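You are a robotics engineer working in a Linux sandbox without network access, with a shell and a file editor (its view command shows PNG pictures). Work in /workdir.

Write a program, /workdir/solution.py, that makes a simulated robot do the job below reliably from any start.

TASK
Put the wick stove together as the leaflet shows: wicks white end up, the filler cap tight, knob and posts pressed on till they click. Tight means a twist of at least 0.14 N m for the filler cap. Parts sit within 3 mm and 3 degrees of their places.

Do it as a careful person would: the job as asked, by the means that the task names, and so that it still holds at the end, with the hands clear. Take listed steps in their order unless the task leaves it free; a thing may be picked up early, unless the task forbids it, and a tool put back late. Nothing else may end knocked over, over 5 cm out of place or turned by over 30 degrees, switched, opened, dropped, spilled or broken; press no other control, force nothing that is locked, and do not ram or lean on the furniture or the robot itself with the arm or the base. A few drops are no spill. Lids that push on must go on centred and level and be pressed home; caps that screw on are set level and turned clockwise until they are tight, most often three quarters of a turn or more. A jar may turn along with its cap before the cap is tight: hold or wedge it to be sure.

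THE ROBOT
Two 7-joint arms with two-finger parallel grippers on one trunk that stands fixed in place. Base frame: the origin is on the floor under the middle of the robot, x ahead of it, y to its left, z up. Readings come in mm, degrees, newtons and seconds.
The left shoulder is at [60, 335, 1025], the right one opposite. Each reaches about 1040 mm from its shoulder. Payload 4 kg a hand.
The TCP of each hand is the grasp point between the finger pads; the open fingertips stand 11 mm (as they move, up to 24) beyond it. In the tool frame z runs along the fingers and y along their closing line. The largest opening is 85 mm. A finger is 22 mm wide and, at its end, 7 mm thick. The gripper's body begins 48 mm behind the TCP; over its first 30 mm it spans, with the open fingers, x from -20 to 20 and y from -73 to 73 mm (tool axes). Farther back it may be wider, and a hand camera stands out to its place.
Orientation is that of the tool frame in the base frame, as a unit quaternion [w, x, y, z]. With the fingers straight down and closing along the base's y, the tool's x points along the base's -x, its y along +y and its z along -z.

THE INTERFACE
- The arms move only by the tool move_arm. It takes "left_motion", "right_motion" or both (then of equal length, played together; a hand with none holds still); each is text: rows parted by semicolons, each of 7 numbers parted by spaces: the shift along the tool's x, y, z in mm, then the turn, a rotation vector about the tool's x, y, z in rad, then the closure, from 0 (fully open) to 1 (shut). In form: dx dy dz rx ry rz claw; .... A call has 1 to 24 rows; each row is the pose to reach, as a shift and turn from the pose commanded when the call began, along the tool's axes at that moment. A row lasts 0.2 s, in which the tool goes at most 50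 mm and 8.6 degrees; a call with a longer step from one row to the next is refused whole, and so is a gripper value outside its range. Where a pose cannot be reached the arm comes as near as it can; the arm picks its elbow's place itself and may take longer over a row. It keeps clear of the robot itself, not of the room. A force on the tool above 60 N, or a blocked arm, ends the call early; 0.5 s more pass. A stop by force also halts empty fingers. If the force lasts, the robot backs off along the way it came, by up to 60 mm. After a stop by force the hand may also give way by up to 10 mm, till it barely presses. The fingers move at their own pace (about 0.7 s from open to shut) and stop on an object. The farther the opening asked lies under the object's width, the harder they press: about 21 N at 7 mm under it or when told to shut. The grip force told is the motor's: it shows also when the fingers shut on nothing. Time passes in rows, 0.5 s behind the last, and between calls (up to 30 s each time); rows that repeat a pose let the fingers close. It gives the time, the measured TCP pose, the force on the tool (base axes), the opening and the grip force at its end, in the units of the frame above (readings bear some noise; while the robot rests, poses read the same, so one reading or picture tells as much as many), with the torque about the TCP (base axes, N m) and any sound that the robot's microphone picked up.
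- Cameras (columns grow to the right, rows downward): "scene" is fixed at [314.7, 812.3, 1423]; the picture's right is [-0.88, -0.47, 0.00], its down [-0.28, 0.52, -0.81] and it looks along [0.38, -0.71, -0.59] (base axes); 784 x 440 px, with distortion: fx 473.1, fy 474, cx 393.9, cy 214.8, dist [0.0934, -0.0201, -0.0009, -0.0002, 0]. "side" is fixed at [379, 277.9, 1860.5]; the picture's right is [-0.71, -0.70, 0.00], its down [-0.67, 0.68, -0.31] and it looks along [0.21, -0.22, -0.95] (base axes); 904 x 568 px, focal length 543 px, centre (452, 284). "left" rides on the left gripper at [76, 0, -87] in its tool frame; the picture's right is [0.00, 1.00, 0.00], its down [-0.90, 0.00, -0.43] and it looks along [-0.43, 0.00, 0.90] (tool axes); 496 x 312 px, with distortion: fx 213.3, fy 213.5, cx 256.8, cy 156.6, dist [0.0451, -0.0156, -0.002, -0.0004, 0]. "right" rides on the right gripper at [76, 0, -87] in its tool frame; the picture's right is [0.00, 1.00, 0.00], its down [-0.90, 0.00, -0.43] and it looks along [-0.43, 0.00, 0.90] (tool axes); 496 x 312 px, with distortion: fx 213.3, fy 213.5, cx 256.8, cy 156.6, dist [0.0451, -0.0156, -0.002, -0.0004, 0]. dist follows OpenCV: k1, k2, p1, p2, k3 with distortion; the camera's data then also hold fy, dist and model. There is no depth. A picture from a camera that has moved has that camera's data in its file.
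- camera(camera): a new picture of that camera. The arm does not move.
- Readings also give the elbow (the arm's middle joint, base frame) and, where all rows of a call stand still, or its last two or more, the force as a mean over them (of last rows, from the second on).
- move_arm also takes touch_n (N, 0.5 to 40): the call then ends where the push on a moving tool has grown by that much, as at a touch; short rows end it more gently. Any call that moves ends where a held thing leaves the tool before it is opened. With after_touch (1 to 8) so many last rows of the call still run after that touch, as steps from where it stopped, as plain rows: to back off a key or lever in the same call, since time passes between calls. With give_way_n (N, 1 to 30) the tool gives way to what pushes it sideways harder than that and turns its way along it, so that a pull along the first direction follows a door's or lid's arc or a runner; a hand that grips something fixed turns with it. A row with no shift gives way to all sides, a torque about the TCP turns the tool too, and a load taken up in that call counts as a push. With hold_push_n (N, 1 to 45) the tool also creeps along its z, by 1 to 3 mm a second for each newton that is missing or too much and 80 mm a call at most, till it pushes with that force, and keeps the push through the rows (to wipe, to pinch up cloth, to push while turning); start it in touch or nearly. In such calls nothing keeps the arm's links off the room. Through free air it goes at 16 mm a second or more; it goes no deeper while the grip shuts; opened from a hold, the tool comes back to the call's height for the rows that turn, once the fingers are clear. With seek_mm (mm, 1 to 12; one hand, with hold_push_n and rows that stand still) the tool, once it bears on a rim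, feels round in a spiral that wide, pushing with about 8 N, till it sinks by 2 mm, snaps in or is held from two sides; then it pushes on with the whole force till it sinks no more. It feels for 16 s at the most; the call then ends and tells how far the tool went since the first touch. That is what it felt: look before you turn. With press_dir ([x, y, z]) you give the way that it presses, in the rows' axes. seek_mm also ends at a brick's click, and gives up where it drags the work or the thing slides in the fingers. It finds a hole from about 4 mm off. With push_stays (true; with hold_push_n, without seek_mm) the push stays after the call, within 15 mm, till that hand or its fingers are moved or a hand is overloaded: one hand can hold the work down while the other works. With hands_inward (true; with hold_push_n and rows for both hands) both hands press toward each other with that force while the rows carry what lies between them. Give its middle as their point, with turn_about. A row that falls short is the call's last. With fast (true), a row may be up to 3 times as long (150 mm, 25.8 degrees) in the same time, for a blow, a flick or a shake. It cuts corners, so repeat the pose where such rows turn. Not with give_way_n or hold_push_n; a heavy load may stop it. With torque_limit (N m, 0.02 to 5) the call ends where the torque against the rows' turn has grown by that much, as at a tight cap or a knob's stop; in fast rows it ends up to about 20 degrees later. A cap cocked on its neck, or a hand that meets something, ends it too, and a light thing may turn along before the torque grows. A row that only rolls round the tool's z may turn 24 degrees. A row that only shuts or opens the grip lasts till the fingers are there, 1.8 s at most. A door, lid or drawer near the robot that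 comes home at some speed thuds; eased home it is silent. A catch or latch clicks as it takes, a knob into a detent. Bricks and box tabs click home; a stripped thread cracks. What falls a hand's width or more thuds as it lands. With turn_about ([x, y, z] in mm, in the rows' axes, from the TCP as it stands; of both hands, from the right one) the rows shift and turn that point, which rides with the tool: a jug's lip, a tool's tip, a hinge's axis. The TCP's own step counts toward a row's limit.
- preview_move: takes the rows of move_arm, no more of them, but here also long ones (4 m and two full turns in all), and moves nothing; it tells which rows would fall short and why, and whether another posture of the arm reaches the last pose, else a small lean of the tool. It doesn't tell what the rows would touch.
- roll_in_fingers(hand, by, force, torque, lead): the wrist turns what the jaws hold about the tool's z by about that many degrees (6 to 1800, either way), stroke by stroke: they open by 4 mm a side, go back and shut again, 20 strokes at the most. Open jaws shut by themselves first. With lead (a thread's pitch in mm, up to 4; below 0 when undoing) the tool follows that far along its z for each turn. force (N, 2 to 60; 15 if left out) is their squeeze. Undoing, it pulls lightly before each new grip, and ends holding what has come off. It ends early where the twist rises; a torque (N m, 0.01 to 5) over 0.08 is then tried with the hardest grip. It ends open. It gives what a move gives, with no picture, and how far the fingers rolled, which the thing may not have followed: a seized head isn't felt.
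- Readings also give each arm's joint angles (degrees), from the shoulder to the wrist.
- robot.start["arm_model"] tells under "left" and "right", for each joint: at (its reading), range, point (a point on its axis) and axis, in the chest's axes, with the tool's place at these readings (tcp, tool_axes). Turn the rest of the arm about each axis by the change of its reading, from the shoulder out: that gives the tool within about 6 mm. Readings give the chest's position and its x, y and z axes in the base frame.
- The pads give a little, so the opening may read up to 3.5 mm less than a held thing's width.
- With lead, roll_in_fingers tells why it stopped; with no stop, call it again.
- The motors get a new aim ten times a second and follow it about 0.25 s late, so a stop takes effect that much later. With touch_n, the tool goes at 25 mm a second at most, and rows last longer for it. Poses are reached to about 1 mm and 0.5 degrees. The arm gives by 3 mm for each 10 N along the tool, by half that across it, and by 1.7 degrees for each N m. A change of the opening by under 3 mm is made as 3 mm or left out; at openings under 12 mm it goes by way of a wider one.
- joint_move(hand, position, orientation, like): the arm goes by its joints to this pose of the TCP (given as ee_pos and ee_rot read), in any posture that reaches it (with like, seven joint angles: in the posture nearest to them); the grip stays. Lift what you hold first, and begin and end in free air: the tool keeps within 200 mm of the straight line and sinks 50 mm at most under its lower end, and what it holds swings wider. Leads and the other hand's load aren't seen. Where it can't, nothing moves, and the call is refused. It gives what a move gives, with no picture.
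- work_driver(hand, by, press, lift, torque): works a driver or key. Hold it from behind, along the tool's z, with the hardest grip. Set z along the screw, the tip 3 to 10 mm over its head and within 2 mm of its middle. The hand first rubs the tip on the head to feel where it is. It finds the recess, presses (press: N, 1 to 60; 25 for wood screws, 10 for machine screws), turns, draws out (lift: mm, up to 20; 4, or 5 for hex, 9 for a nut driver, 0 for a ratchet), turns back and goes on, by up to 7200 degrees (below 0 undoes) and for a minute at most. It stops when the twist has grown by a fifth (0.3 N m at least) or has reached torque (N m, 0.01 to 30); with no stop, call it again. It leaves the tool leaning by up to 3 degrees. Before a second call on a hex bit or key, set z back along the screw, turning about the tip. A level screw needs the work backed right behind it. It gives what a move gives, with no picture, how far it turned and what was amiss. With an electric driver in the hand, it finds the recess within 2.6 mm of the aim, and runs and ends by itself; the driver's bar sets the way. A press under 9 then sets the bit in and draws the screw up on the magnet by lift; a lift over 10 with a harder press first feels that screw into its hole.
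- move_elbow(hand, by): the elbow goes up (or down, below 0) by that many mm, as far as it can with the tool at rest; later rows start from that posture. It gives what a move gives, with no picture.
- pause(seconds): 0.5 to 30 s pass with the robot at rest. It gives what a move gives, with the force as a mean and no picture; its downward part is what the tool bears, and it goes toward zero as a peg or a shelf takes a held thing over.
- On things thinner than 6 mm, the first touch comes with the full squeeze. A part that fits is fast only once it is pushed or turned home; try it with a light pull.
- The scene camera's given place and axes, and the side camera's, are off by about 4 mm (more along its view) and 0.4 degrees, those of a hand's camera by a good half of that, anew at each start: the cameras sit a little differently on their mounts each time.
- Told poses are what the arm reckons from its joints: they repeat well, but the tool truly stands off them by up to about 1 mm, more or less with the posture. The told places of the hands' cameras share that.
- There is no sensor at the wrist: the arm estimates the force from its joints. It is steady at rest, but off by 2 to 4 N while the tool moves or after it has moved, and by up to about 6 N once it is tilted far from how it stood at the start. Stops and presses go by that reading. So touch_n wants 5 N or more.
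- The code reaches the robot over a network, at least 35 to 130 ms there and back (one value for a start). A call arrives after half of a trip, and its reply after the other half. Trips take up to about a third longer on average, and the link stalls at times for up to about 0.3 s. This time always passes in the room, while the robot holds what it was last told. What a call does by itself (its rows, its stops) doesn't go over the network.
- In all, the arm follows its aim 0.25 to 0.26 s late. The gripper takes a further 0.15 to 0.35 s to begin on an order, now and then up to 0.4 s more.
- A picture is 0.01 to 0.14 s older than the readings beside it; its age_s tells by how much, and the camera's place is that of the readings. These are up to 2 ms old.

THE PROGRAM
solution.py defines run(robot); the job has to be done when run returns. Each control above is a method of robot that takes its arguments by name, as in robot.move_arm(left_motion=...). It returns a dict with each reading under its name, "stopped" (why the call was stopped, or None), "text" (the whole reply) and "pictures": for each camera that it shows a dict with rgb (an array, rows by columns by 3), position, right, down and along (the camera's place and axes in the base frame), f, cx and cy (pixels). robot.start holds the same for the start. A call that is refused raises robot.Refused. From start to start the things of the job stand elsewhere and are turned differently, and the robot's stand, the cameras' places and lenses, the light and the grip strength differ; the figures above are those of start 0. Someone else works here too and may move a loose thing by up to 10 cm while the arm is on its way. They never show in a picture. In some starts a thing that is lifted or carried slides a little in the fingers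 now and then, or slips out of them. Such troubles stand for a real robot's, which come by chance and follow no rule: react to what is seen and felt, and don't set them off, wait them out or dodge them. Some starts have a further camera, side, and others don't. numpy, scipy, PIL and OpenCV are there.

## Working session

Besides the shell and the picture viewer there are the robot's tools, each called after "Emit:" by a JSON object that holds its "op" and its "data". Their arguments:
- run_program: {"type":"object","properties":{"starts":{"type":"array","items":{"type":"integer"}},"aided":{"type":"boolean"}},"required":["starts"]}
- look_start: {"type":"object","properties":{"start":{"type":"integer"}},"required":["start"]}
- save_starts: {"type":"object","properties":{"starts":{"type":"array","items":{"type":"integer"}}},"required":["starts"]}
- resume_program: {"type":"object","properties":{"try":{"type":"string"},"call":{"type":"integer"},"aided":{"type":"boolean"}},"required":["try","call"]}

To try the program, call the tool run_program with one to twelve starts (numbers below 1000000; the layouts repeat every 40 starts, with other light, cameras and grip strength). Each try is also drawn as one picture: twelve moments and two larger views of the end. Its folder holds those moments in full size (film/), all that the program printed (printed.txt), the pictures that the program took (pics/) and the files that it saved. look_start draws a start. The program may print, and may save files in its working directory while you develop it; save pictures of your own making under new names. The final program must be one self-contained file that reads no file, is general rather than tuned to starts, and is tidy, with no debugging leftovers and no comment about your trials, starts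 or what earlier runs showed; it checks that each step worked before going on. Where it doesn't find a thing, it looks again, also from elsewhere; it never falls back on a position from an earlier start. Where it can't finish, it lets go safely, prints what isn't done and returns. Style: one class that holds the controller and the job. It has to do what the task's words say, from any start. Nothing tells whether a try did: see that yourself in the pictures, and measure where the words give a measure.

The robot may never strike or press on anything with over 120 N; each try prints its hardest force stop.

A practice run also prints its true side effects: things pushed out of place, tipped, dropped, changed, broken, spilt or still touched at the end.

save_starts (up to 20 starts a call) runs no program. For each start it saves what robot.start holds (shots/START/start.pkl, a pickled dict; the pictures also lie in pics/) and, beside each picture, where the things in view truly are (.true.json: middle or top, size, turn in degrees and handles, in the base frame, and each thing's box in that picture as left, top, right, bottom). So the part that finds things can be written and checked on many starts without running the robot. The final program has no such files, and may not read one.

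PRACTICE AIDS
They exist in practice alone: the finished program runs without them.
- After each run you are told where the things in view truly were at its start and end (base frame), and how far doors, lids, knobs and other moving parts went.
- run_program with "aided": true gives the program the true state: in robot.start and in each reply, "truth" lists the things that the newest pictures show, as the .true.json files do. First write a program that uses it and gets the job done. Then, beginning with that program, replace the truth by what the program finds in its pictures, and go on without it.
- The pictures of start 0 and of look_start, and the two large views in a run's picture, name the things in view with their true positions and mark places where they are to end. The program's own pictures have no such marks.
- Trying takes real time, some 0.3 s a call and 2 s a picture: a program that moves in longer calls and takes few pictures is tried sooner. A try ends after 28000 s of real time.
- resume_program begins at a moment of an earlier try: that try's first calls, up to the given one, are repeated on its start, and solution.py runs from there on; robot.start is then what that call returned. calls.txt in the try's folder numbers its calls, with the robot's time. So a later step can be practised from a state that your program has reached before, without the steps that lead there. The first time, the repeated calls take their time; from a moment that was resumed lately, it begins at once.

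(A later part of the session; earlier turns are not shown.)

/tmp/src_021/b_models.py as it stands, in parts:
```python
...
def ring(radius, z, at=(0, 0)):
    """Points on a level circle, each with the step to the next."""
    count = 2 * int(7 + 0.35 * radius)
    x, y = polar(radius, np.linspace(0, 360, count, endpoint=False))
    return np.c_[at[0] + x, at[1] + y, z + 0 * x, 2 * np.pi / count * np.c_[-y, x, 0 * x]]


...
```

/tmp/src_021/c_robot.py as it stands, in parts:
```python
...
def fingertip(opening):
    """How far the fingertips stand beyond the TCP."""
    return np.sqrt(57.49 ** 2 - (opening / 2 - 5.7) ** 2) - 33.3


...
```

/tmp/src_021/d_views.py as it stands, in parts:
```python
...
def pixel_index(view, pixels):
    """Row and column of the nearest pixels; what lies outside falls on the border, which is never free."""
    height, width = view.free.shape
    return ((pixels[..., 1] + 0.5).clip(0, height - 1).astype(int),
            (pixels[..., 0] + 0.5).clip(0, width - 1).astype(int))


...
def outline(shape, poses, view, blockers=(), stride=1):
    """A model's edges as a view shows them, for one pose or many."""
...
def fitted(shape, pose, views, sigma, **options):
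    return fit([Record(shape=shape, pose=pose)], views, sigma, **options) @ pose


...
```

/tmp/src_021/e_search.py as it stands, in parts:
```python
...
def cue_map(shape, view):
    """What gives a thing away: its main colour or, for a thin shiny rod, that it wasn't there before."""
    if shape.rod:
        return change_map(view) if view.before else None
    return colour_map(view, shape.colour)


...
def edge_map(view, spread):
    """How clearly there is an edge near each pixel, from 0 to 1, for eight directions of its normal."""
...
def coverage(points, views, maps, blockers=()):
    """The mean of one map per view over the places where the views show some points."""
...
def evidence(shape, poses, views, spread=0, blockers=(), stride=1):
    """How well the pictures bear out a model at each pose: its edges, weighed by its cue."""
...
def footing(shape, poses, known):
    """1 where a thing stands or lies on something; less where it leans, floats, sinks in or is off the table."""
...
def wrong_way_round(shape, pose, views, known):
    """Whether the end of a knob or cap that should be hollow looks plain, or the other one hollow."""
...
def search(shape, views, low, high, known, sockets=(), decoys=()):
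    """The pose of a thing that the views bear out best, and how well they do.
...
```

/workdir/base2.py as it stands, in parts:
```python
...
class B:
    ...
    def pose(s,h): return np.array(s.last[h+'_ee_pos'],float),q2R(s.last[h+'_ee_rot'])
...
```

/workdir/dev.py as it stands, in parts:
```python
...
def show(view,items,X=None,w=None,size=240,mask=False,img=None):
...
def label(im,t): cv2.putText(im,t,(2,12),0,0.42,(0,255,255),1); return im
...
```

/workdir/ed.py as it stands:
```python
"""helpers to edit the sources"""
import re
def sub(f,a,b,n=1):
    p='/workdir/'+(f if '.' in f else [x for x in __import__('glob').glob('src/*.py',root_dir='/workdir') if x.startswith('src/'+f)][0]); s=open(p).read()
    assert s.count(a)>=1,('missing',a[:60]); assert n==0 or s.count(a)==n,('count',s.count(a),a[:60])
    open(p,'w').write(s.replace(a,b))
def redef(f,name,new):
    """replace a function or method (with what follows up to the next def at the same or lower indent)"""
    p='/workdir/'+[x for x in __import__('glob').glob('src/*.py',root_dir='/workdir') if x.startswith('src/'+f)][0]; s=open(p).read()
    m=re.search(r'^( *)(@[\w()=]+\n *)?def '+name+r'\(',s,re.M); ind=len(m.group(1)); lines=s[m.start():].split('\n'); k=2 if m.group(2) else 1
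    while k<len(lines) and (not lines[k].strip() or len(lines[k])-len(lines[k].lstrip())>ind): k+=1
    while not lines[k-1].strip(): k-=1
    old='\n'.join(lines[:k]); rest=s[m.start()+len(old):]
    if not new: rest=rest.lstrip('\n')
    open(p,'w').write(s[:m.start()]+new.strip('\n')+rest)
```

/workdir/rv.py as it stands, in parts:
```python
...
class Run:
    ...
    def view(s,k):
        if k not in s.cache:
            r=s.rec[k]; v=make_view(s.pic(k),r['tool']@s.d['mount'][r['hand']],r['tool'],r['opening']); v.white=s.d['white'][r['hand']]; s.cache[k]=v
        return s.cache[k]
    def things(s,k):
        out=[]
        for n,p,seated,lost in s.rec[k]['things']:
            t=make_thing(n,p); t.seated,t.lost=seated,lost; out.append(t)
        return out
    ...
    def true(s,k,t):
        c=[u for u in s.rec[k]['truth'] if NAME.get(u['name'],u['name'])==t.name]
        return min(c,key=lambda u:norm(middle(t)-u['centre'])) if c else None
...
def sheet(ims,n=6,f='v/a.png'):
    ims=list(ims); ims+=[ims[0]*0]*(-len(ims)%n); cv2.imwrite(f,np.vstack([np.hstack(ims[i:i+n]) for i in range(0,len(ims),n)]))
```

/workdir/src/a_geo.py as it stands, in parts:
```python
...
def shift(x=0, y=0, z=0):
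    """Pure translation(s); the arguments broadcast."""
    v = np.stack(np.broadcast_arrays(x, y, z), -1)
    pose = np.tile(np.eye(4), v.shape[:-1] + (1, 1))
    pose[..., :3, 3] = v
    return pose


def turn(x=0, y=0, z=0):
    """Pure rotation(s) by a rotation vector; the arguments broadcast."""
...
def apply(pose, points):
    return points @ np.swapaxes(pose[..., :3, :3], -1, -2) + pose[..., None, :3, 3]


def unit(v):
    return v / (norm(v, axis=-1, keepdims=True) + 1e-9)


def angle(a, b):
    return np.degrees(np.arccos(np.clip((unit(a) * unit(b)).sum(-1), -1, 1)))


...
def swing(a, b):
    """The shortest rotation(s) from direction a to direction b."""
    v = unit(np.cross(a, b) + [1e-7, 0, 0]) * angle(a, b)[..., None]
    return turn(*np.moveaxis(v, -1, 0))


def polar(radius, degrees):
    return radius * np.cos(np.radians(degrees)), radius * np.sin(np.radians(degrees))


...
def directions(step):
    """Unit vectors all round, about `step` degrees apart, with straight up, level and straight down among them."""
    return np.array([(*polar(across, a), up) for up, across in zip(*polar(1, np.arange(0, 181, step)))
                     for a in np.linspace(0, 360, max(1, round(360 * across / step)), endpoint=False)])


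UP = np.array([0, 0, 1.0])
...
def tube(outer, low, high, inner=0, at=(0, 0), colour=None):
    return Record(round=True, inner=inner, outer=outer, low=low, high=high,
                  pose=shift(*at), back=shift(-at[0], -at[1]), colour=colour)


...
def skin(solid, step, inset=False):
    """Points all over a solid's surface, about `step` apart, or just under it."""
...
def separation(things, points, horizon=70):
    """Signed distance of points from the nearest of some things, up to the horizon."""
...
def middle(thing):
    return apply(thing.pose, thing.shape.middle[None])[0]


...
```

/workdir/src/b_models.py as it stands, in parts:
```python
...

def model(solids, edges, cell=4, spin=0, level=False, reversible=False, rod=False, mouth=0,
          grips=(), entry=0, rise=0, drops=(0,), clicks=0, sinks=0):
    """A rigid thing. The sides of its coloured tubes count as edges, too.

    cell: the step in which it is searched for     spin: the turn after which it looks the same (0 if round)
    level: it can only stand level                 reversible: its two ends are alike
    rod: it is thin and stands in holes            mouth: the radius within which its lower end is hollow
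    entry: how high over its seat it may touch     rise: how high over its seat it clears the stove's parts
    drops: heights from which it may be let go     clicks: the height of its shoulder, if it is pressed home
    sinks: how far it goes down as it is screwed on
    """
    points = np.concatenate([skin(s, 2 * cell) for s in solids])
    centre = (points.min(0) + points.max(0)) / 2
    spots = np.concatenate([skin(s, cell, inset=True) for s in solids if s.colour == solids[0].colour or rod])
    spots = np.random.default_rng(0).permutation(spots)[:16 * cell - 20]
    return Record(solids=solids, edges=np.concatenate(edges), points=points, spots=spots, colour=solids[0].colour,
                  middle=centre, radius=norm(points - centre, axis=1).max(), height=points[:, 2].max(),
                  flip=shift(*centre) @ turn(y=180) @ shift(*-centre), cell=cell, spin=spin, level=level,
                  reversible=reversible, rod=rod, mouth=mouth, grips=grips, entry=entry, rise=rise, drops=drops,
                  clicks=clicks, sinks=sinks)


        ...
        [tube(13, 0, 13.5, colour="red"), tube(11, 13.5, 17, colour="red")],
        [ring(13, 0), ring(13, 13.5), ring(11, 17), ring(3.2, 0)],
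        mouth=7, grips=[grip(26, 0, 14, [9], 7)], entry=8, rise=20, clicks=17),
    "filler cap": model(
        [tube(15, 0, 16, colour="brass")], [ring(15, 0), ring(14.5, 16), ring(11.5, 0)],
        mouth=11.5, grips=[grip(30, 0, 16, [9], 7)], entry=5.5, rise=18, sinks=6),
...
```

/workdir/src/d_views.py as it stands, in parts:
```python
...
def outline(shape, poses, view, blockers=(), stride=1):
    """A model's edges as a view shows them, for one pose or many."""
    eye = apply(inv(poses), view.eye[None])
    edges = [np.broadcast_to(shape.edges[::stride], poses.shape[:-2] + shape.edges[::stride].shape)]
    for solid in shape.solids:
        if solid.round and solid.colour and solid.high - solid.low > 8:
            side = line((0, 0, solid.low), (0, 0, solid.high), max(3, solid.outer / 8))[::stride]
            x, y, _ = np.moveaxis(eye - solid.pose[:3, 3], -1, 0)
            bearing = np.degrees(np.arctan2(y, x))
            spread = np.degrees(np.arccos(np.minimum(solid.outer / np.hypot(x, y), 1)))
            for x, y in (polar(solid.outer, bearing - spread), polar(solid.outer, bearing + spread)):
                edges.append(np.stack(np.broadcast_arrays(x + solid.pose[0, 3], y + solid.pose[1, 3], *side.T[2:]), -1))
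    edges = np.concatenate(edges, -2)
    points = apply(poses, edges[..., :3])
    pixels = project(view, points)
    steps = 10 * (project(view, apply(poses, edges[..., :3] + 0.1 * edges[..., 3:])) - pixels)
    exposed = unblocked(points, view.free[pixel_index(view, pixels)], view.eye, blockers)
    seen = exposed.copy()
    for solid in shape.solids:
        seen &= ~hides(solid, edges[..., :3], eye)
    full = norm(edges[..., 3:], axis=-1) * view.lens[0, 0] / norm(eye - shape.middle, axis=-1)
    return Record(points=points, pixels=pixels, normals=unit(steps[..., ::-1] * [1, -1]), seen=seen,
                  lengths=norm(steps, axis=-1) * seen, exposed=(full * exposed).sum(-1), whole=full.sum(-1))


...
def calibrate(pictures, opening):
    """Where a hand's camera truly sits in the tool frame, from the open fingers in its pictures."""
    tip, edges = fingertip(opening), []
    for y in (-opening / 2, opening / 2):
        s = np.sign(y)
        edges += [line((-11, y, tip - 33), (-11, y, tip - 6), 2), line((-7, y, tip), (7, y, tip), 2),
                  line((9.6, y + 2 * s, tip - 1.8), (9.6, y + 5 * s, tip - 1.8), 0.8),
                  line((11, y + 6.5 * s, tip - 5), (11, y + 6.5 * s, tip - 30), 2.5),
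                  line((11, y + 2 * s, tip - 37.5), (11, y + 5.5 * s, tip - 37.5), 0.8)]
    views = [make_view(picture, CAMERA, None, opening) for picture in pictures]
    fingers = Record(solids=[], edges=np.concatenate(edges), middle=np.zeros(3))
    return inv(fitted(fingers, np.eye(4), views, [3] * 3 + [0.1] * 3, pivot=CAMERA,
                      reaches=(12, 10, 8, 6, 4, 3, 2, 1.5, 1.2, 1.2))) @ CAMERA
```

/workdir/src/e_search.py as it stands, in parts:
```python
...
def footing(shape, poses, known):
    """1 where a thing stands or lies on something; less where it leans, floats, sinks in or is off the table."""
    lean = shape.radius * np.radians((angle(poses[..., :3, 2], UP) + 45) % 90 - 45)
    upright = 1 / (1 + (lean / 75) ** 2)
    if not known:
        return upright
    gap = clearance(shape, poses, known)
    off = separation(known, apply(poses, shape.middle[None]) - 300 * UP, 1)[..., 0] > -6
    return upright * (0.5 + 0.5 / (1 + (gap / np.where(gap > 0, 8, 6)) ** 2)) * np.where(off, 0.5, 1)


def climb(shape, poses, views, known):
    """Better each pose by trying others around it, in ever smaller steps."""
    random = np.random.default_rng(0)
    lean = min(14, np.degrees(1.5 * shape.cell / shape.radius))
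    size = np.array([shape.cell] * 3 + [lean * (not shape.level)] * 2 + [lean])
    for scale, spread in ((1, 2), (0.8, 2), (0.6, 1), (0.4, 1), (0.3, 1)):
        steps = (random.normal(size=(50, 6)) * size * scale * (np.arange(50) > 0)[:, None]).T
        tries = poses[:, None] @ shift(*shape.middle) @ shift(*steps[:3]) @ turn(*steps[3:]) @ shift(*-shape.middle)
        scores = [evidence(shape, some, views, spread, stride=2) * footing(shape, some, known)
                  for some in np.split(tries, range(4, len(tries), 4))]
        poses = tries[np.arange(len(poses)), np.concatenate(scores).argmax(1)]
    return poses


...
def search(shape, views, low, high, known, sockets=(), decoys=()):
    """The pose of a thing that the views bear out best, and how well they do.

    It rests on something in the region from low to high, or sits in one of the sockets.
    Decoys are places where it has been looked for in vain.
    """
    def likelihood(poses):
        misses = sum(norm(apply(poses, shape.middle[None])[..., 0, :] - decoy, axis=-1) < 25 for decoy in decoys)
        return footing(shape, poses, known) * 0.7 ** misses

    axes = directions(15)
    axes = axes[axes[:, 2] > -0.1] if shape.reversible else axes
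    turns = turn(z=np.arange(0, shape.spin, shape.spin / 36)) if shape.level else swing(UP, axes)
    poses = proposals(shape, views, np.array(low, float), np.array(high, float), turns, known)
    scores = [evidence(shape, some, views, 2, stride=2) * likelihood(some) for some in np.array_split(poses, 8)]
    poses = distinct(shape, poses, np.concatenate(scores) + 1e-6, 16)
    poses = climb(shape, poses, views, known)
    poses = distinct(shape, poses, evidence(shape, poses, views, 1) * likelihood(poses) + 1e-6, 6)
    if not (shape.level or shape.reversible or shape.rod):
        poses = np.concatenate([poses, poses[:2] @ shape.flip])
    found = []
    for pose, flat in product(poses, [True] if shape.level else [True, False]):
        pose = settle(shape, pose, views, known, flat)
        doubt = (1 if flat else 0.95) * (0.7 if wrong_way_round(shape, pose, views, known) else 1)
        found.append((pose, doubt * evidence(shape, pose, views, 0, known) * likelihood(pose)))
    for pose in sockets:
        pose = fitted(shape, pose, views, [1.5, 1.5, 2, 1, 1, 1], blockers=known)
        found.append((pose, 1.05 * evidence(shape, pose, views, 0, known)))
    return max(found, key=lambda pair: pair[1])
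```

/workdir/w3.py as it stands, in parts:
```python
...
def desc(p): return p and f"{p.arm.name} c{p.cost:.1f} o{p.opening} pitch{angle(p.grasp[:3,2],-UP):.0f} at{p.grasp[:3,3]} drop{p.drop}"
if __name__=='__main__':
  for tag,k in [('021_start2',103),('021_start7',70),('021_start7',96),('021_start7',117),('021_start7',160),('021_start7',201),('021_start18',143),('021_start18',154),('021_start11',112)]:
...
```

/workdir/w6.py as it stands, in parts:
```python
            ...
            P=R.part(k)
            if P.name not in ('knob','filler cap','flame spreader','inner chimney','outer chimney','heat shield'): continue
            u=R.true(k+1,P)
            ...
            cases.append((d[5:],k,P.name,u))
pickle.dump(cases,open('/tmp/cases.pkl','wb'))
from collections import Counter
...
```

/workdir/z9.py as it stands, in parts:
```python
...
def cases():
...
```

```bash
cd /workdir && cat > w7.py <<'E'
from rv import *
def load(names=('knob','filler cap')):
    out=[]; runs={}
    for tag,k,name,u in pickle.load(open('/tmp/cases.pkl','rb')):
        if name not in names: continue
        R=runs.setdefault(tag,None) or Run(tag); runs={tag:R}
        T=R.things(k+1); P=T[R.rec[k]['part']]; known=[t for t in T if t is not P and not t.lost]; S=T[0].pose[:3,3]
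        c=np.array(u['centre'])-S; ax=None
        if 10<u['tilt']<65:
            d=np.array([c[0]+225,135-c[0],c[1]+430,430-c[1]]); o=np.array([[-1,0],[1,0],[0,-1],[0,1]])[np.argmin(abs(d))]
            ax=np.r_[o*np.sin(np.radians(u['tilt'])),np.cos(np.radians(u['tilt']))]
        out.append(Record(tag=tag,k=k,name=name,u=u,ax=ax,V=[R.view(k),R.view(k+1)],known=known,sh=P.shape,X=np.array(u['centre']),S=S))
    return out
def err(c,p): return angle(p[...,:3,2],c.ax) if c.ax is not None else abs(angle(p[...,:3,2],UP)-c.u['tilt'])
def parts(sh,p,V,known):
    o=np.zeros(4)
    for v in V:
        e=outline(sh,p,v,known)
        layer=np.round(np.arctan2(e.normals[...,1],e.normals[...,0])/np.pi*8).astype(int)%8
        f=edge_map(v,0)[(*pixel_index(v,e.pixels),layer)].astype(float)
        s=e.normals@e.pixels.T; own=np.diag(s); rim=np.minimum(s.max(1)-own,own-s.min(1))<0.4
        o+=[(f*e.lengths*rim).sum(),(e.lengths*rim).sum(),(f*e.lengths*~rim).sum(),(e.lengths*~rim).sum()]
    return o
def topple(sh,p,known):
    pts=apply(p,sh.edges[:,:3]); pts=np.r_[pts,apply(p,skin(sh.solids[0],3))]; g=separation(known,pts,20); c=pts[g<g.min()+2.5,:2]-apply(p,sh.middle[None])[0,:2]
    d=np.array(polar(1,np.arange(0,360,15)))
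    return max(0,(c@d).min(0).max())
if __name__=='__main__':
    res=[]
    for c in load():
        rows=[]
        for ax in directions(22.5):
            p=shift(*c.X)@swing(UP,ax)@shift(*-c.sh.middle); p=fitted(c.sh,p,c.V,[5,5,5,10,10,10],blockers=c.known)
            rows.append([err(c,p),evidence(c.sh,p,c.V,0,c.known),footing(c.sh,p,c.known),wrong_way_round(c.sh,p,c.V,c.known),topple(c.sh,p,c.known),*parts(c.sh,p,c.V,c.known),coverage(apply(p,c.sh.spots),c.V,[cue_map(c.sh,v) for v in c.V],c.known)])
        res.append((c.tag,c.k,c.name,c.u['tilt'],np.array(rows,float)))
    pickle.dump(res,open('/tmp/res.pkl','wb'))
E
time python w7.py; cat > w8.py <<'E'
import pickle,numpy as np
res=pickle.load(open('/tmp/res.pkl','rb'))
def sc(r,w,t,a=0):
    e,ev,foot,ww,top,f1,l1,f2,l2,cue=r.T
    s=ev if w is None else (f1+(w+a)*f2)/(l1+w*l2)*(0.25+0.9*cue)
    return s*foot*np.where(ww,0.7,1)*(1-t+t/(1+(top/3)**2))
V=[(None,0),(None,0.3),(1,0),(0.3,0),(0,0),(0,0.3),(0,0.3,0.3),(0.3,0.3),(0.3,0.3,0.3)]
print(V)
for tag,k,n,t,r in res:
    row=[int(r[sc(r,*v).argmax(),0]) for v in V]
    print(tag[:3],tag[9:].ljust(2),n[:4],str(t).rjust(3),' '.join(str(x).rjust(3) for x in row),' min',int(r[:,0].min()))
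E
python w8.py
```

```text
[(None, 0), (None, 0.3), (1, 0), (0.3, 0), (0, 0), (0, 0.3), (0, 0.3, 0.3), (0.3, 0.3), (0.3, 0.3, 0.3)]
017 1  knob   0   0   0   0   0   0   0   0   0   0  min 0
019 5  knob  86   2   2   2   5   5   5   2   5   2  min 0
019 5  fill   0   2   2   2   4   4   4   4   4   4  min 2
019 9  knob  40  11  11  11  11  11  11  11  11  11  min 8
019 9  knob  90   0   0   0   0   0   0   0   0   0  min 0
019 9  fill 180   2   2   2   2 102 102   1   2   1  min 1
019 9  fill  90   2   2   2   2   2   2   2   2   2  min 0
020 11 knob   0   1   1   1   1   1   1   1   1   1  min 1
020 38 knob   0   1   1   1   1   1   1   1   1   1  min 1
020 38 fill 180   0   0   0  89  89  89   0  89   0  min 0
020 38 fill  90   1   1   1   1   1   1   1   1   1  min 0
020 38 fill  90   1   1   0   0   0   0   0   0   0  min 0
020 38 fill  90   0   0   1   1   1   1   1   1   1  min 0
020 38 fill  90   1   1   1   1   1   1   1   1   1  min 0
020 38 fill  90   1   1   1   1   1   1   1   1   1  min 0
020 38 fill  90   2   2   1   1   1   1   1   1   1  min 0
020 38 fill  90   2   2   1   1   1   1   1   1   1  min 0
020 38 fill  90   2   2   0   0   0   0   0   0   0  min 0
020 4  knob   0   2   2   2   2   0   0   0   2   0  min 0
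020 5  knob  86   4   4   4   4   4   4   4   4   4  min 0
020 6  fill  28  27  27  27  27  27  27  27  27  27  min 23
020 9  knob  40   9   9   9   9   6   6   9   9   9  min 6
020 9  fill 180 174 174 174  12  12   9   9   9   9  min 0
020 9  fill  90   2   2   2   2   2   2   2   2   2  min 0
021 14 knob  39   4   4   4   4   4   4   4   4   4  min 4
021 17 knob  39   2   2   2   2   2   2   2   2   2  min 2
021 17 fill  29   2   2   2   6   6   6   2   6   2  min 2
021 2  knob   0   1   1   1   1   1   1   1   1   1  min 1
021 2  fill  27   2   2   2   2   3   3   2   2   0  min 0
021 38 fill 180 174 174 174 174  41  94 174 174 174  min 0
021 38 fill 180   0   0  46  46  46  46  46  46   0  min 0
021 38 fill  90   1   1   1   1   1   1   1   1   1  min 0
021 7  fill  27   2   2   4   4   4   4   2   4   2  min 2
022 2  knob 180   2   2   2   2   2   2   2   2   2  min 1
022 2  knob  86   0   0   0   0   0   0   0   0   0  min 0
022 2  fill  27   0   0   0   0   0   0   0   0   0  min 0
022 22 knob  86  78  78   0   0   0   0   0   0   0  min 0
022 23 knob  32   1   1   1   1   1   1   0   1   0  min 0
022 23 fill   0   3   3   2   2   2   2   2   2   2  min 1
022 8  fill  35   5   5   5   7   7   7   7   7   5  min 4
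023 68 knob  37   2   2   2   2   2   2   2   2   2  min 0
023 68 fill   0   2   2   2   2   3   3   3   2   2  min 2
023 70 knob  38  55   7  55   4   4   4   4   4   7  min 4
023 70 knob  42  66  67  66   4   4   4   4   4   4  min 4
023 70 knob  50  65   6  65   6   6   6   6   6   6  min 6
023 70 knob  48   4   4   4   4  69   4  12   4   4  min 3
023 70 fill   0   1   1   1   1   1   1   3   1   3  min 1
023 71 fill  26   2   2   2   2   2   2   2   2   2  min 1
023 73 fill  33   4   4   3   3   3   3   3   3   3  min 2
real	1m41.851s
user	1m41.746s
sys	0m0.324s
```

```bash
cd /workdir && python - <<'E'
from ed import *
sub('b_',"rod=False, mouth=0,\n          grips=()","rod=False, mouth=0, plain=False,\n          grips=()")
sub('b_',"    sinks: how far it goes down as it is screwed on\n","    sinks: how far it goes down as it is screwed   plain: only its silhouette shows\n")
sub('b_',"clicks=clicks, sinks=sinks)","clicks=clicks, sinks=sinks, plain=plain)")
sub('b_',"[ring(13, 0), ring(13, 13.5), ring(11, 17), ring(3.2, 0)],\n        mouth=7,","[ring(13, 0), ring(13, 13.5), ring(11, 17)],\n        mouth=7, plain=True,")
sub('d_','''    full = norm(''','''    normals = unit(steps[..., ::-1] * [1, -1])
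    if shape.plain:
        beyond = normals @ np.swapaxes(pixels, -1, -2) - (normals * pixels).sum(-1, keepdims=True)
        seen &= np.minimum(beyond.max(-1), -beyond.min(-1)) < 0.4
    full = norm(''')
sub('d_',"normals=unit(steps[..., ::-1] * [1, -1]), seen=seen,","normals=normals, seen=seen,")
sub('d_',"middle=np.zeros(3))","middle=np.zeros(3), plain=False)")
sub('e_','''def climb(''','''def steadiness(shape, pose, known):
    """1 where a thing has its middle over what it touches; less where it would topple."""
    points = apply(pose, np.concatenate([shape.edges[:, :3], shape.points]))
    gaps = separation(known, points, 20)
    contacts = (points - apply(pose, shape.middle[None]))[gaps < gaps.min() + 2.5, :2]
    overhang = max(0, (contacts @ np.array(polar(1, np.arange(0, 360, 15)))).min(0).max())
    return 0.7 + 0.3 / (1 + (5 * overhang / shape.radius) ** 2)


def climb(''')
sub('e_','''        doubt = (1 if flat else 0.95) * (0.7''','''        doubt = (1 if flat else 0.95 * steadiness(shape, pose, known)) * (0.7''')
E
cat > w9.py <<'E'
from w7 import *
import sys
for c in load(sys.argv[1].split(',')):
    X=c.X; p,s=search(c.sh,c.V,np.r_[X[:2]-60,c.S[2]-12],np.r_[X[:2]+60,c.S[2]],c.known)
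    print(c.tag[:3],c.tag[9:],c.name[:4],c.u['tilt'],f"err {err(c,p):.0f} s{s:.2f} steady{steadiness(c.sh,p,c.known):.2f}",apply(p,c.sh.middle[None])[0]-X,flush=True)
E
python w9.py knob > /tmp/o1 & python w9.py "filler cap" > /tmp/o2; wait; cat /tmp/o1 /tmp/o2
```

```text
017 1 knob 0 err 0 s0.45 steady1.00 [-0.39  0.13  1.5 ]
019 5 knob 86 err 4 s0.27 steady1.00 [-0.61  1.12  0.51]
019 9 knob 40 err 12 s0.35 steady1.00 [ 0.38 -0.16 -0.31]
019 9 knob 90 err 0 s0.37 steady1.00 [-0.19  0.19 -0.54]
020 11 knob 0 err 0 s0.39 steady1.00 [-0.13  0.18  1.37]
020 38 knob 0 err 0 s0.44 steady1.00 [-0.19  0.83 -0.05]
020 4 knob 0 err 2 s0.41 steady1.00 [ 0.29 -0.18  1.13]
020 5 knob 86 err 4 s0.25 steady1.00 [-0.6   0.88 -1.18]
020 9 knob 40 err 9 s0.37 steady1.00 [ 0.21 -0.03  0.47]
021 14 knob 39 err 8 s0.30 steady1.00 [ 0.5   0.67 -0.11]
021 17 knob 39 err 1 s0.34 steady1.00 [-0.92 -0.41 -0.18]
021 2 knob 0 err 0 s0.40 steady1.00 [ 0.11 -0.3   1.85]
022 2 knob 180 err 2 s0.33 steady1.00 [ 0.44  0.19 -0.31]
022 2 knob 86 err 75 s0.38 steady1.00 [ 0.89 -0.7   0.02]
022 22 knob 86 err 4 s0.21 steady1.00 [-0.36 -0.48  1.18]
022 23 knob 32 err 3 s0.35 steady1.00 [0.14 0.44 0.04]
023 68 knob 37 err 2 s0.36 steady1.00 [-0.15  0.46 -0.28]
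023 70 knob 38 err 5 s0.32 steady1.00 [-0.06 -0.4  -0.41]
023 70 knob 42 err 5 s0.28 steady1.00 [-0.96  0.41  0.43]
023 70 knob 50 err 68 s0.28 steady1.00 [ 0.58  0.41 -0.14]
023 70 knob 48 err 3 s0.32 steady1.00 [-0.17  0.73 -0.77]
019 5 fill 0 err 2 s0.38 steady1.00 [0.86 0.61 2.19]
019 9 fill 180 err 173 s0.18 steady1.00 [-1.15 -1.56 -1.52]
019 9 fill 90 err 0 s0.39 steady1.00 [ 0.58  0.09 -0.47]
020 38 fill 180 err 62 s0.18 steady1.00 [ 2.58 -0.61  4.69]
020 38 fill 90 err 2 s0.38 steady1.00 [ 0.64  1.28 -2.33]
020 38 fill 90 err 2 s0.36 steady1.00 [ 0.64  1.3  -2.44]
020 38 fill 90 err 2 s0.37 steady1.00 [ 0.58  1.69 -2.18]
020 38 fill 90 err 2 s0.38 steady1.00 [-0.56  0.52  0.08]
020 38 fill 90 err 2 s0.39 steady1.00 [ 0.12 -0.16  0.01]
020 38 fill 90 err 2 s0.38 steady1.00 [-0.05 -0.43 -0.47]
020 38 fill 90 err 2 s0.37 steady1.00 [-0.18 -0.33 -0.01]
020 38 fill 90 err 1 s0.39 steady1.00 [ 0.32 -0.43 -0.03]
020 6 fill 28 err 27 s0.37 steady1.00 [-0.3   0.02 -0.23]
020 9 fill 180 err 175 s0.16 steady1.00 [ 1.19 -1.15 -1.21]
020 9 fill 90 err 0 s0.40 steady1.00 [ 0.22  0.45 -0.16]
021 17 fill 29 err 7 s0.30 steady1.00 [-0.38 -0.64  0.85]
021 2 fill 27 err 1 s0.37 steady1.00 [-0.33 -0.16  0.83]
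021 38 fill 180 err 44 s0.18 steady0.88 [0.46 0.59 4.6 ]
021 38 fill 180 err 0 s0.18 steady1.00 [-0.57 -0.16 -0.26]
021 38 fill 90 err 0 s0.37 steady1.00 [-0.27  1.7  -0.78]
021 7 fill 27 err 3 s0.33 steady1.00 [ 0.2  -0.49  0.76]
022 2 fill 27 err 1 s0.37 steady1.00 [-0.44 -0.26  0.45]
022 23 fill 0 err 3 s0.43 steady1.00 [ 0.86  0.46 -0.44]
022 8 fill 35 err 5 s0.31 steady1.00 [-0.58 -0.3   0.56]
023 68 fill 0 err 0 s0.32 steady1.00 [ 0.13 -0.61 -0.  ]
023 70 fill 0 err 2 s0.33 steady1.00 [-0.05 -0.22 -0.71]
023 71 fill 26 err 1 s0.36 steady1.00 [-0.07 -0.49 -0.16]
023 73 fill 33 err 6 s0.31 steady1.00 [0.56 0.96 1.69]
```

```bash
cd /workdir && python - <<'E'
from ed import *
sub('d_','''    normals = unit(steps[..., ::-1] * [1, -1])
    if shape.plain:
        beyond = normals @ np.swapaxes(pixels, -1, -2) - (normals * pixels).sum(-1, keepdims=True)
        seen &= np.minimum(beyond.max(-1), -beyond.min(-1)) < 0.4
    full = norm(edges[..., 3:], axis=-1) * view.lens[0, 0] / norm(eye - shape.middle, axis=-1)
''','''    normals = unit(steps[..., ::-1] * [1, -1])
    full = norm(edges[..., 3:], axis=-1) * view.lens[0, 0] / norm(eye - shape.middle, axis=-1)
    if shape.plain:
        beyond = normals @ np.swapaxes(pixels, -1, -2) - (normals * pixels).sum(-1, keepdims=True)
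        outermost = np.minimum(beyond.max(-1), -beyond.min(-1)) < 0.4
        seen, full = seen & outermost, norm(steps, axis=-1) * outermost
''')
E
python w9.py knob > /tmp/o1 & python - <<'E'
from w7 import *
a=[];b=[]
for c in load(['filler cap']):
    if c.u['tilt']==180:
        for v in c.V:
            p=shift(*c.X)@turn(y=180)@shift(*-c.sh.middle); p=fitted(c.sh,p,c.V,[5,5,1,.01,.01,1],blockers=c.known)
            a.append(label(show(v,[],c.X,50,150),c.tag)); b.append(show(v,[(c.sh,p)],c.X,50,150))
        q=p@c.sh.flip; q=fitted(c.sh,q,c.V,[5,5,1,.01,.01,1],blockers=c.known)
        print(c.tag,c.k,[(round(evidence(c.sh,x,c.V,0,c.known),2),wrong_way_round(c.sh,x,c.V,c.known),round(coverage(apply(x,c.sh.spots),c.V,[cue_map(c.sh,v) for v in c.V],c.known),2),parts(c.sh,x,c.V,c.known).round()) for x in (p,q)])
sheet(a+b,len(a))
E
wait; cat /tmp/o1; grep -h "locate filler" runs/020_start9/log.txt runs/02[01]_start38/log.txt | head -20 | cut -c1-150
```

```text
019_start9 18 [(np.float64(0.31), np.False_, np.float64(0.6), array([ 94., 211.,  95., 261.])), (np.float64(0.28), np.True_, np.float64(0.59), array([ 96., 238.,  54., 114.]))]
020_start38 17 [(np.float64(0.35), np.False_, np.float64(0.6), array([ 86., 175., 108., 262.])), (np.float64(0.33), np.True_, np.float64(0.62), array([ 88., 197.,  56., 104.]))]
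020_start9 17 [(np.float64(0.31), np.False_, np.float64(0.48), array([102., 207., 117., 265.])), (np.float64(0.27), np.True_, np.float64(0.5), array([112., 239.,  53., 114.]))]
021_start38 17 [(np.float64(0.34), np.False_, np.float64(0.58), array([101., 205., 107., 262.])), (np.float64(0.33), np.True_, np.float64(0.6), array([ 89., 197.,  57., 105.]))]
021_start38 28 [(np.float64(0.33), np.False_, np.float64(0.6), array([109., 214.,  91., 254.])), (np.float64(0.33), np.True_, np.float64(0.62), array([ 88., 182.,  54., 107.]))]
017 1 knob 0 err 0 s0.71 steady1.00 [-0.41  0.08  1.37]
019 5 knob 86 err 4 s0.54 steady1.00 [-0.63  1.16  0.17]
019 9 knob 40 err 12 s0.61 steady1.00 [ 0.38 -0.16 -0.31]
019 9 knob 90 err 0 s0.71 steady1.00 [-0.14  0.15 -0.26]
020 11 knob 0 err 0 s0.61 steady1.00 [-0.13  0.12  1.61]
020 38 knob 0 err 0 s0.69 steady1.00 [-0.09  0.93  0.28]
020 4 knob 0 err 0 s0.64 steady1.00 [ 0.46  0.02 -0.04]
020 5 knob 86 err 4 s0.51 steady1.00 [-0.67  0.97  0.82]
020 9 knob 40 err 9 s0.60 steady1.00 [ 0.21 -0.02  0.56]
021 14 knob 39 err 51 s0.54 steady1.00 [-0.19  0.54 -0.72]
021 17 knob 39 err 2 s0.60 steady1.00 [-0.92 -0.35 -0.16]
021 2 knob 0 err 0 s0.64 steady1.00 [ 0.11 -0.3   1.85]
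022 2 knob 180 err 0 s0.56 steady1.00 [-0.02  0.62  1.52]
022 2 knob 86 err 4 s0.65 steady1.00 [ 0.05 -0.04 -0.85]
022 22 knob 86 err 4 s0.39 steady1.00 [ 0.01 -0.45  1.26]
022 23 knob 32 err 3 s0.61 steady1.00 [0.14 0.44 0.04]
023 68 knob 37 err 5 s0.56 steady1.00 [-0.2   0.6  -0.32]
023 70 knob 38 err 5 s0.58 steady1.00 [-0.06 -0.4  -0.41]
023 70 knob 42 err 4 s0.54 steady1.00 [-0.98  0.44  0.38]
023 70 knob 50 err 11 s0.55 steady1.00 [-0.58 -0.42 -0.28]
023 70 knob 48 err 3 s0.53 steady1.00 [-0.35  0.89 -0.55]
60/18  locate filler cap [-237.5  464.4   -3.8] T180 {'ev': 0.32, 's': 0.31} err[-0.1 -0.3  0.2] T180/180
83/21  locate filler cap [-167.1 -129.7   15.1] T90 {'ev': 0.21, 's': 0.39} err[ 0.2  0.4 -0. ] T90/90
61/18  locate filler cap [-245.3  459.    -4. ] T180 {'ev': 0.38, 's': 0.37} err[-0.9  0.3 -0.3] T180/180
83/21  locate filler cap [-142.  -148.7   14. ] T93 {'ev': 0.34, 's': 0.4} err[ 0.6  0.5 -1.4] T93/90
164/28  locate filler cap [-142.  -148.6   13.5] T92 {'ev': 0.24, 's': 0.4} err[ 0.4  0.6 -1.7] T92/90
244/35  locate filler cap [-142.  -149.3   13.7] T92 {'ev': 0.24, 's': 0.4} err[ 0.3  0.9 -1.6] T92/90
342/50  locate filler cap [-139.8 -149.7   15.5] T92 {'ev': 0.27, 's': 0.38} err[-0.2  0.5  0.1] T92/90 cpu22
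420/57  locate filler cap [-140.1 -149.4   15. ] T92 {'ev': 0.23, 's': 0.39} err[ 0.4 -0.2 -0.3] T92/90
498/64  locate filler cap [-139.3 -149.6   14.7] T92 {'ev': 0.23, 's': 0.38} err[ 0.3 -0.4 -0.5] T92/90
596/79  locate filler cap [-139.4 -149.5   15.3] T92 {'ev': 0.21, 's': 0.37} err[-0.1 -0.3  0. ] T92/90 cpu29
674/86  locate filler cap [-139.  -148.4   14.7] T90 {'ev': 0.22, 's': 0.37} err[ 0.2 -0.2 -0.7] T90/90
61/18  locate filler cap [-243.8  460.1    3.1] T132 {'ev': 0.39, 's': 0.21} err[0.7 0.9 6.7] T132/180
93/29  locate filler cap [-245.   458.7   -3.9] T180 {'ev': 0.04, 's': 0.17} err[-0.9 -0.1 -0.2] T180/180 cpu23
115/32  locate filler cap [-147.6 -148.6   14.9] T90 {'ev': 0.34, 's': 0.36} err[-0.3  1.6 -0.4] T90/90
```

View /workdir/v/a.png

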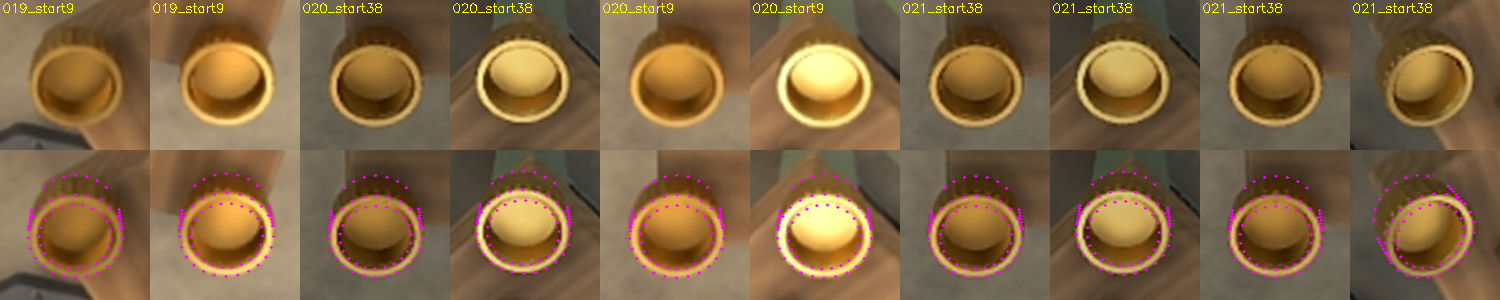

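```bash
cd /workdir && python - <<'E'
from ed import *
sub('e_',"- 300 * UP, 1)[..., 0] > -6","- 300 * UP, 1)[..., 0] > 0")
sub('b_','''[tube(15, 0, 16, colour="brass")], [ring(15, 0), ring(14.5, 16), ring(11.5, 0)],''','''[tube(15, 0, 16, 12.5, colour="brass"), tube(13.5, 13.5, 16, colour="brass")],
        [ring(15, 0), ring(14.5, 16), ring(12.5, 0), ring(12.5, 13.5)],''')
sub('e_','''    if not (shape.level or shape.reversible or shape.rod):
        poses = np.concatenate([poses, poses[:2] @ shape.flip])
''','''    if not (shape.level or shape.reversible or shape.rod):
        poses = np.concatenate([poses, poses[:2] @ shape.flip])
    if shape.mouth:
        centre = shift(*apply(poses[0], shape.middle[None])[0])
        poses = np.concatenate([poses, centre @ swing(UP, directions(30)) @ shift(*-shape.middle)])
''')
E
time (python w9.py knob > /tmp/o1 & python w9.py "filler cap" > /tmp/o2; wait); cat /tmp/o1 /tmp/o2 | cut -d'[' -f1 | paste - - 
```

```text
017 1 knob 0 err 0 s0.72 steady1.00 	019 5 knob 86 err 4 s0.54 steady1.00 
019 9 knob 40 err 14 s0.62 steady1.00 	019 9 knob 90 err 0 s0.71 steady1.00 
020 11 knob 0 err 0 s0.61 steady1.00 	020 38 knob 0 err 0 s0.69 steady1.00 
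020 4 knob 0 err 0 s0.65 steady1.00 	020 5 knob 86 err 4 s0.51 steady1.00 
020 9 knob 40 err 7 s0.60 steady1.00 	021 14 knob 39 err 51 s0.55 steady1.00 
021 17 knob 39 err 1 s0.60 steady1.00 	021 2 knob 0 err 0 s0.64 steady1.00 
022 2 knob 180 err 0 s0.56 steady1.00 	022 2 knob 86 err 4 s0.68 steady1.00 
022 22 knob 86 err 4 s0.42 steady1.00 	022 23 knob 32 err 3 s0.61 steady1.00 
023 68 knob 37 err 5 s0.56 steady1.00 	023 70 knob 38 err 5 s0.58 steady1.00 
023 70 knob 42 err 4 s0.54 steady1.00 	023 70 knob 50 err 10 s0.56 steady1.00 
023 70 knob 48 err 4 s0.54 steady1.00 	019 5 fill 0 err 0 s0.33 steady1.00 
019 9 fill 180 err 0 s0.34 steady1.00 	019 9 fill 90 err 0 s0.34 steady1.00 
020 38 fill 180 err 0 s0.36 steady1.00 	020 38 fill 90 err 2 s0.32 steady1.00 
020 38 fill 90 err 2 s0.30 steady1.00 	020 38 fill 90 err 2 s0.32 steady1.00 
020 38 fill 90 err 0 s0.34 steady1.00 	020 38 fill 90 err 2 s0.35 steady1.00 
020 38 fill 90 err 1 s0.34 steady1.00 	020 38 fill 90 err 2 s0.35 steady1.00 
020 38 fill 90 err 0 s0.35 steady1.00 	020 6 fill 28 err 31 s0.31 steady1.00 
020 9 fill 180 err 0 s0.33 steady1.00 	020 9 fill 90 err 0 s0.34 steady1.00 
021 17 fill 29 err 5 s0.27 steady1.00 	021 2 fill 27 err 1 s0.31 steady1.00 
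021 38 fill 180 err 0 s0.38 steady1.00 	021 38 fill 180 err 0 s0.36 steady1.00 
021 38 fill 90 err 0 s0.35 steady1.00 	021 7 fill 27 err 2 s0.27 steady1.00 
022 2 fill 27 err 1 s0.31 steady1.00 	022 23 fill 0 err 0 s0.36 steady1.00 
022 8 fill 35 err 6 s0.26 steady1.00 	023 68 fill 0 err 0 s0.27 steady1.00 
023 70 fill 0 err 0 s0.24 steady1.00 	023 71 fill 26 err 1 s0.31 steady1.00 
023 73 fill 33 err 5 s0.27 steady1.00 	
real	1m30.277s
user	2m31.511s
sys	0m0.653s
```

```bash
cd /workdir && grep -A28 "^284/41  locate" runs/023_start70/log.txt | cut -c1-170; for f in runs/019_start9 runs/020_start9 runs/021_start14 runs/021_start17 runs/022_start23 runs/023_start68; do echo $f; sed -n 2,12p $f/log.txt | grep -E "locate knob|sight|tap|press" | cut -c1-150; done
```

```text
284/41  locate knob [-235.4 -306.2    2.7] T39 {'ev': 0.17, 's': 0.33} err[ 0.8  0.5 -0.4] T39/48 cpu24
284/41  plan_fitting knob right c2.1 w26/42 pitch45 at[ 9.   0.  25.8] drop0
292/42  pick ev0.15 moved[ 0.1  0.2 -0.5] w25.5 f26.1 err[ 0.8  0.7 -1. ] T40/48
296/43    sight hold[-0.5 -0.  -0.5]r[-0.   0.7  0. ] err[-0.2  0.3  1. ] T1/9
299/44   register [-0.3 -0.6  0.3]r[0. 0. 0.] err[ 0.1 -0.2  1.4] T0/8
301/44    tap True z92.1 F[-0.9, -0.9, 1.7]
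304/44    tap True z91.8 F[0.5, -1.9, -0.8]
307/44    tap True z100.4 F[0.2, -0.4, -0.6]
310/44    tap True z90.8 F[-0.3, -0.4, 2.0]
311/44    ! ['heard: snap']
311/44  press True F[-1.0, -3.3, 22.7]
315/45  confirm ev0.15 misfit0.18 err[0.2 0.5 0.5] T0/0
325/47  locate filler cap [-148.4  445.1   -3.5] T2 {'ev': 0.15, 's': 0.32} err[ 0.3 -0.2  1. ] T2/0
325/47  plan_fitting filler cap left c1.2 w30/46 pitch0 at[ 2.8  4.8 26.9] drop0
332/48  pick ev0.24 moved[-0.   0.1 -0.7] w30.0 f26.0 err[ 0.4 -0.   0.3] T1/0
336/49    sight hold[-0.   0.   0.4]r[ 0.   0.5 -0. ] err[-0.3  0.1  0.3] T1/1
339/50   register [-0.2 -0.5 -0.3]r[-0.1 -0.   0.2] err[ 0.   0.3 -0.3] T0/2
341/50    tap True z89.9 F[-0.1, -0.7, 2.9]
344/51  confirm ev0.23 misfit0.13 err[ 0.6  0.8 -0.2] T0/0
401/52    ! ['stopped: the twist at the wrist rose to the torque asked for']
404/52    ! ['stopped: the twist at the wrist rose to the torque asked for']
407/52    ! ['stopped: the twist at the wrist rose to the torque asked for']
411/53   confirm ev0.25 misfit0.20 err[ 0.7  0.8 -0.1] T0/0
411/53  tighten done
418/55 locate wick rack [-159.9  235.3   32. ] T0 {'ev': 0.25, 's': 0.35} 
437/63  plan_fitting wick right c1.3 w7.6/23.6 pitch15 at[-3.8  1.  69.6] drop10
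443/64  pick ev0.35 moved[-0.2 -0.1 -0.3] w8.0 f25.7 err[0.2 0.  0.2] T0/0
448/65    sight hold[-0.9  0.   0.2]r[-0.  -1.3 -0. ] err[0.1 0.4 0.3] T1/0
451/66   register [-0.6 -0.1 -0.3]r[0.  0.  0.1] err[-0.2  0.5 -0.4] T0/2
runs/019_start9
29/10  locate knob [-236.7 -212.4    1.2] T146 {'ev': 0, 's': 0.37} err[ 0.6 -0.1 -1.3] T146/40
50/13  locate knob [-166.4 -129.8   12.6] T90 {'ev': 0.24, 's': 0.38} err[ 0.6  0.9 -0.5] T90/90
62/15    sight hold[ 0.5 -0.1  0. ]r[-0.   1.1 -0. ] err[-0.3  0.5 -0.1] T1/0
67/16    tap True z89.6 F[-0.4, -0.3, 0.1]
runs/020_start9
33/12  locate knob [-238.1 -212.     3.6] T38 {'ev': 0, 's': 0.37} err[ 0.9 -0.2 -0.1] T38/40
44/14    sight hold[-0.5  0.  -0.4]r[ 0.1 -0.1 -0. ] err[-0.4  0.3  0.4] T0/3
49/15    tap True z90.3 F[0.6, -0.5, 2.0]
50/15  press True F[-2.2, -0.7, 2.9]
runs/021_start14
33/12  locate knob [-236.7 -278.8    1.5] T32 {'ev': 0, 's': 0.34} err[ 1.2  0.7 -0.6] T32/39
46/14    sight hold[ 0.3 -0.  -0.3]r[-0.   1.8  0. ] err[ 0.5 -0.9 -0.1] T2/3
51/15    tap True z89.4 F[-1.5, -1.5, 4.6]
52/15  press True F[-6.2, -6.7, 27.1]
runs/021_start17
33/12  locate knob [-236.7  -49.5    2. ] T38 {'ev': 0, 's': 0.38} err[-0.1 -0.4 -0.9] T38/39
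44/14    sight hold[-0.5  0.  -0. ]r[ 0.  -0.5  0. ] err[-1.  -0.6 -0. ] T0/2
49/15    tap True z88.4 F[-1.0, 1.5, 0.6]
50/15  press True F[-3.2, 6.7, 20.6]
runs/022_start23
33/12  locate knob [-238.5 -375.7    1.8] T31 {'ev': 0, 's': 0.42} err[ 1.   0.5 -0.3] T31/32
45/14    sight hold[0.1 0.  0.3]r[0.1 0.3 0. ] err[ 0.3 -0.3 -0.4] T1/3
50/15    tap True z88.9 F[0.2, 0.9, 2.1]
51/15  press True F[-2.1, 2.1, 2.1]
runs/023_start68
35/12  locate knob [-103.3 -439.6    2.3] T36 {'ev': 0, 's': 0.4} err[-0.2  1.  -0.2] T36/37
46/14    sight hold[-0.3  0.1 -0.2]r[ 0.  -0.2 -0. ] err[-0.8 -0.7 -1.3] T0/2
51/15    tap True z88.1 F[-0.4, 0.1, 2.3]
52/15  press True F[-4.5, -1.5, 20.4]
```

```bash
cd /workdir && cat > w10.py <<'E'
from rv import *
import sys
def cases(names,pat='runs/0[12][0-9]_*'):
    for d in sorted(glob.glob(pat)):
        if not os.path.exists(d+'/rec.pkl') or int(d[5:8])<19: continue
        R=Run(d[5:])
        for k,r in R.rec.items():
            if r['why'][-1:]==('sight',) and r['load'][0] in names and r['truth']:
                T=R.things(k); P=T[r['part']]; u=R.true(k,P)
                if u and norm(middle(P)-u['centre'])<30: yield d[5:],k,R,P,[t for t in T if t is not P and not t.lost],u,r
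def centre(P,pose):
    q=apply(pose,P.shape.points); return (q.min(0)+q.max(0))/2
if __name__=='__main__':
    for tag,k,R,P,known,u,r in cases(sys.argv[1].split(',')):
        g=inv(r['load'][1]); tip=(g@shift(z=fingertip(2)))[2,3]
        print(tag[:3],tag[9:],P.name[:5],f"pitch{angle(g[:3,2],-UP):.0f} deep{P.shape.height-tip:.0f}",(u['centre']-centre(P,P.pose)).round().astype(int),u['tilt'],end=' | ')
E
python w10.py "heat shield"; echo; echo; python w10.py "outer chimney"
```

```text
019 0 heat  pitch30 deep12 [-2  0  2] 1 | 019 10 heat  pitch0 deep9 [-2  0 -1] 1 | 019 13 heat  pitch30 deep12 [-3  1 -2] 0 | 019 19 heat  pitch15 deep9 [-1  0  2] 2 | 019 21 heat  pitch15 deep13 [ 0 -3 -2] 2 | 019 5 heat  pitch30 deep12 [ 0 -1  0] 1 | 020 11 heat  pitch30 deep12 [-1  0 -1] 1 | 020 12 heat  pitch30 deep12 [-1 -2  2] 1 | 020 15 heat  pitch30 deep12 [-1  1  3] 2 | 020 27 heat  pitch30 deep12 [ 1 -1  2] 1 | 020 38 heat  pitch30 deep13 [-2 -1  3] 1 | 020 4 heat  pitch15 deep12 [ 3 -1 -5] 2 | 020 5 heat  pitch15 deep13 [ 0 -1  1] 1 | 020 6 heat  pitch30 deep13 [-2  0  2] 1 | 020 9 heat  pitch30 deep13 [-2 -1  3] 1 | 021 11 heat  pitch30 deep13 [-1 -3  0] 1 | 021 14 heat  pitch0 deep10 [-3  0 -2] 2 | 021 17 heat  pitch0 deep9 [-1 -1 -1] 2 | 021 18 heat  pitch0 deep9 [-1 -1 -1] 1 | 021 2 heat  pitch15 deep14 [0 0 2] 1 | 021 3 heat  pitch15 deep13 [ 1 -2  0] 1 | 021 38 heat  pitch30 deep13 [-2 -1  2] 1 | 021 7 heat  pitch30 deep12 [-1 -2  3] 1 | 022 11 heat  pitch30 deep12 [ 1 -1  1] 1 | 022 16 heat  pitch15 deep13 [-1 -2  0] 1 | 022 2 heat  pitch15 deep13 [ 1 -2 -1] 1 | 022 20 heat  pitch30 deep11 [-1  0  3] 1 | 022 22 heat  pitch0 deep13 [ 0 -1 -1] 1 | 022 23 heat  pitch30 deep12 [0 0 1] 1 | 022 24 heat  pitch15 deep13 [0 1 2] 1 | 022 8 heat  pitch0 deep13 [ 0 -2 -1] 1 | 023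 65 heat  pitch0 deep12 [-1  0 -1] 1 | 023 66 heat  pitch15 deep10 [-6  4 -8] 6 | 023 66 heat  pitch17 deep11 [-4  3 -5] 5 | 023 68 heat  pitch0 deep13 [-1 -1  1] 1 | 023 69 heat  pitch0 deep13 [-2 -1  0] 1 | 023 70 heat  pitch15 deep13 [0 0 1] 1 | 023 71 heat  pitch15 deep13 [-1  2 -4] 1 | 023 71 heat  pitch14 deep11 [ -7   3 -13] 7 | 023 72 heat  pitch30 deep13 [ 0 -1  2] 1 | 023 73 heat  pitch0 deep10 [-2 -3 -2] 2 | 

019 0 outer pitch30 deep13 [-1  0  1] 2 | 019 10 outer pitch0 deep14 [-2  0 -1] 0 | 019 13 outer pitch15 deep14 [0 1 0] 0 | 019 19 outer pitch15 deep14 [0 1 3] 1 | 019 21 outer pitch15 deep15 [ 1 -1  2] 1 | 019 5 outer pitch15 deep14 [ 1 -1  0] 2 | 020 11 outer pitch30 deep12 [-1  1  2] 2 | 020 12 outer pitch30 deep14 [-1 -1  2] 2 | 020 15 outer pitch30 deep13 [-1 -1  2] 2 | 020 27 outer pitch30 deep13 [ 0 -1  1] 2 | 020 38 outer pitch0 deep14 [-1  0  3] 0 | 020 4 outer pitch30 deep14 [ 0 -1  1] 1 | 020 5 outer pitch15 deep14 [-1 -3 -1] 3 | 020 6 outer pitch30 deep13 [-1 -1  3] 1 | 020 9 outer pitch30 deep13 [ 0 -1  4] 1 | 021 11 outer pitch30 deep13 [0 0 0] 2 | 021 14 outer pitch15 deep14 [1 0 0] 1 | 021 17 outer pitch0 deep14 [0 0 0] 1 | 021 18 outer pitch0 deep14 [-1 -1  5] 0 | 021 2 outer pitch15 deep14 [0 0 1] 2 | 021 3 outer pitch15 deep13 [0 2 2] 0 | 021 38 outer pitch15 deep14 [ 0 -1  3] 1 | 021 7 outer pitch30 deep13 [0 0 2] 2 | 022 11 outer pitch30 deep13 [0 0 0] 2 | 022 16 outer pitch15 deep14 [2 0 0] 2 | 022 2 outer pitch0 deep14 [0 1 0] 0 | 022 20 outer pitch30 deep13 [-1  0  2] 2 | 022 22 outer pitch0 deep14 [-1 -1 -2] 0 | 022 23 outer pitch30 deep14 [-1  0  0] 2 | 022 24 outer pitch15 deep14 [0 0 1] 1 | 022 8 outer pitch0 deep14 [ 0 -1 -1] 0 | 023 65 outer pitch0 deep15 [-2  0  0] 1 | 023 66 outer pitch15 deep15 [0 0 0] 1 | 023 68 outer pitch0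 deep15 [-2  0  0] 0 | 023 69 outer pitch15 deep13 [ 0  1 -1] 1 | 023 70 outer pitch15 deep14 [0 0 1] 1 | 023 71 outer pitch15 deep14 [0 0 0] 1 | 023 72 outer pitch30 deep13 [-1  1  1] 2 | 023 73 outer pitch15 deep14 [1 0 1] 1 | 
```

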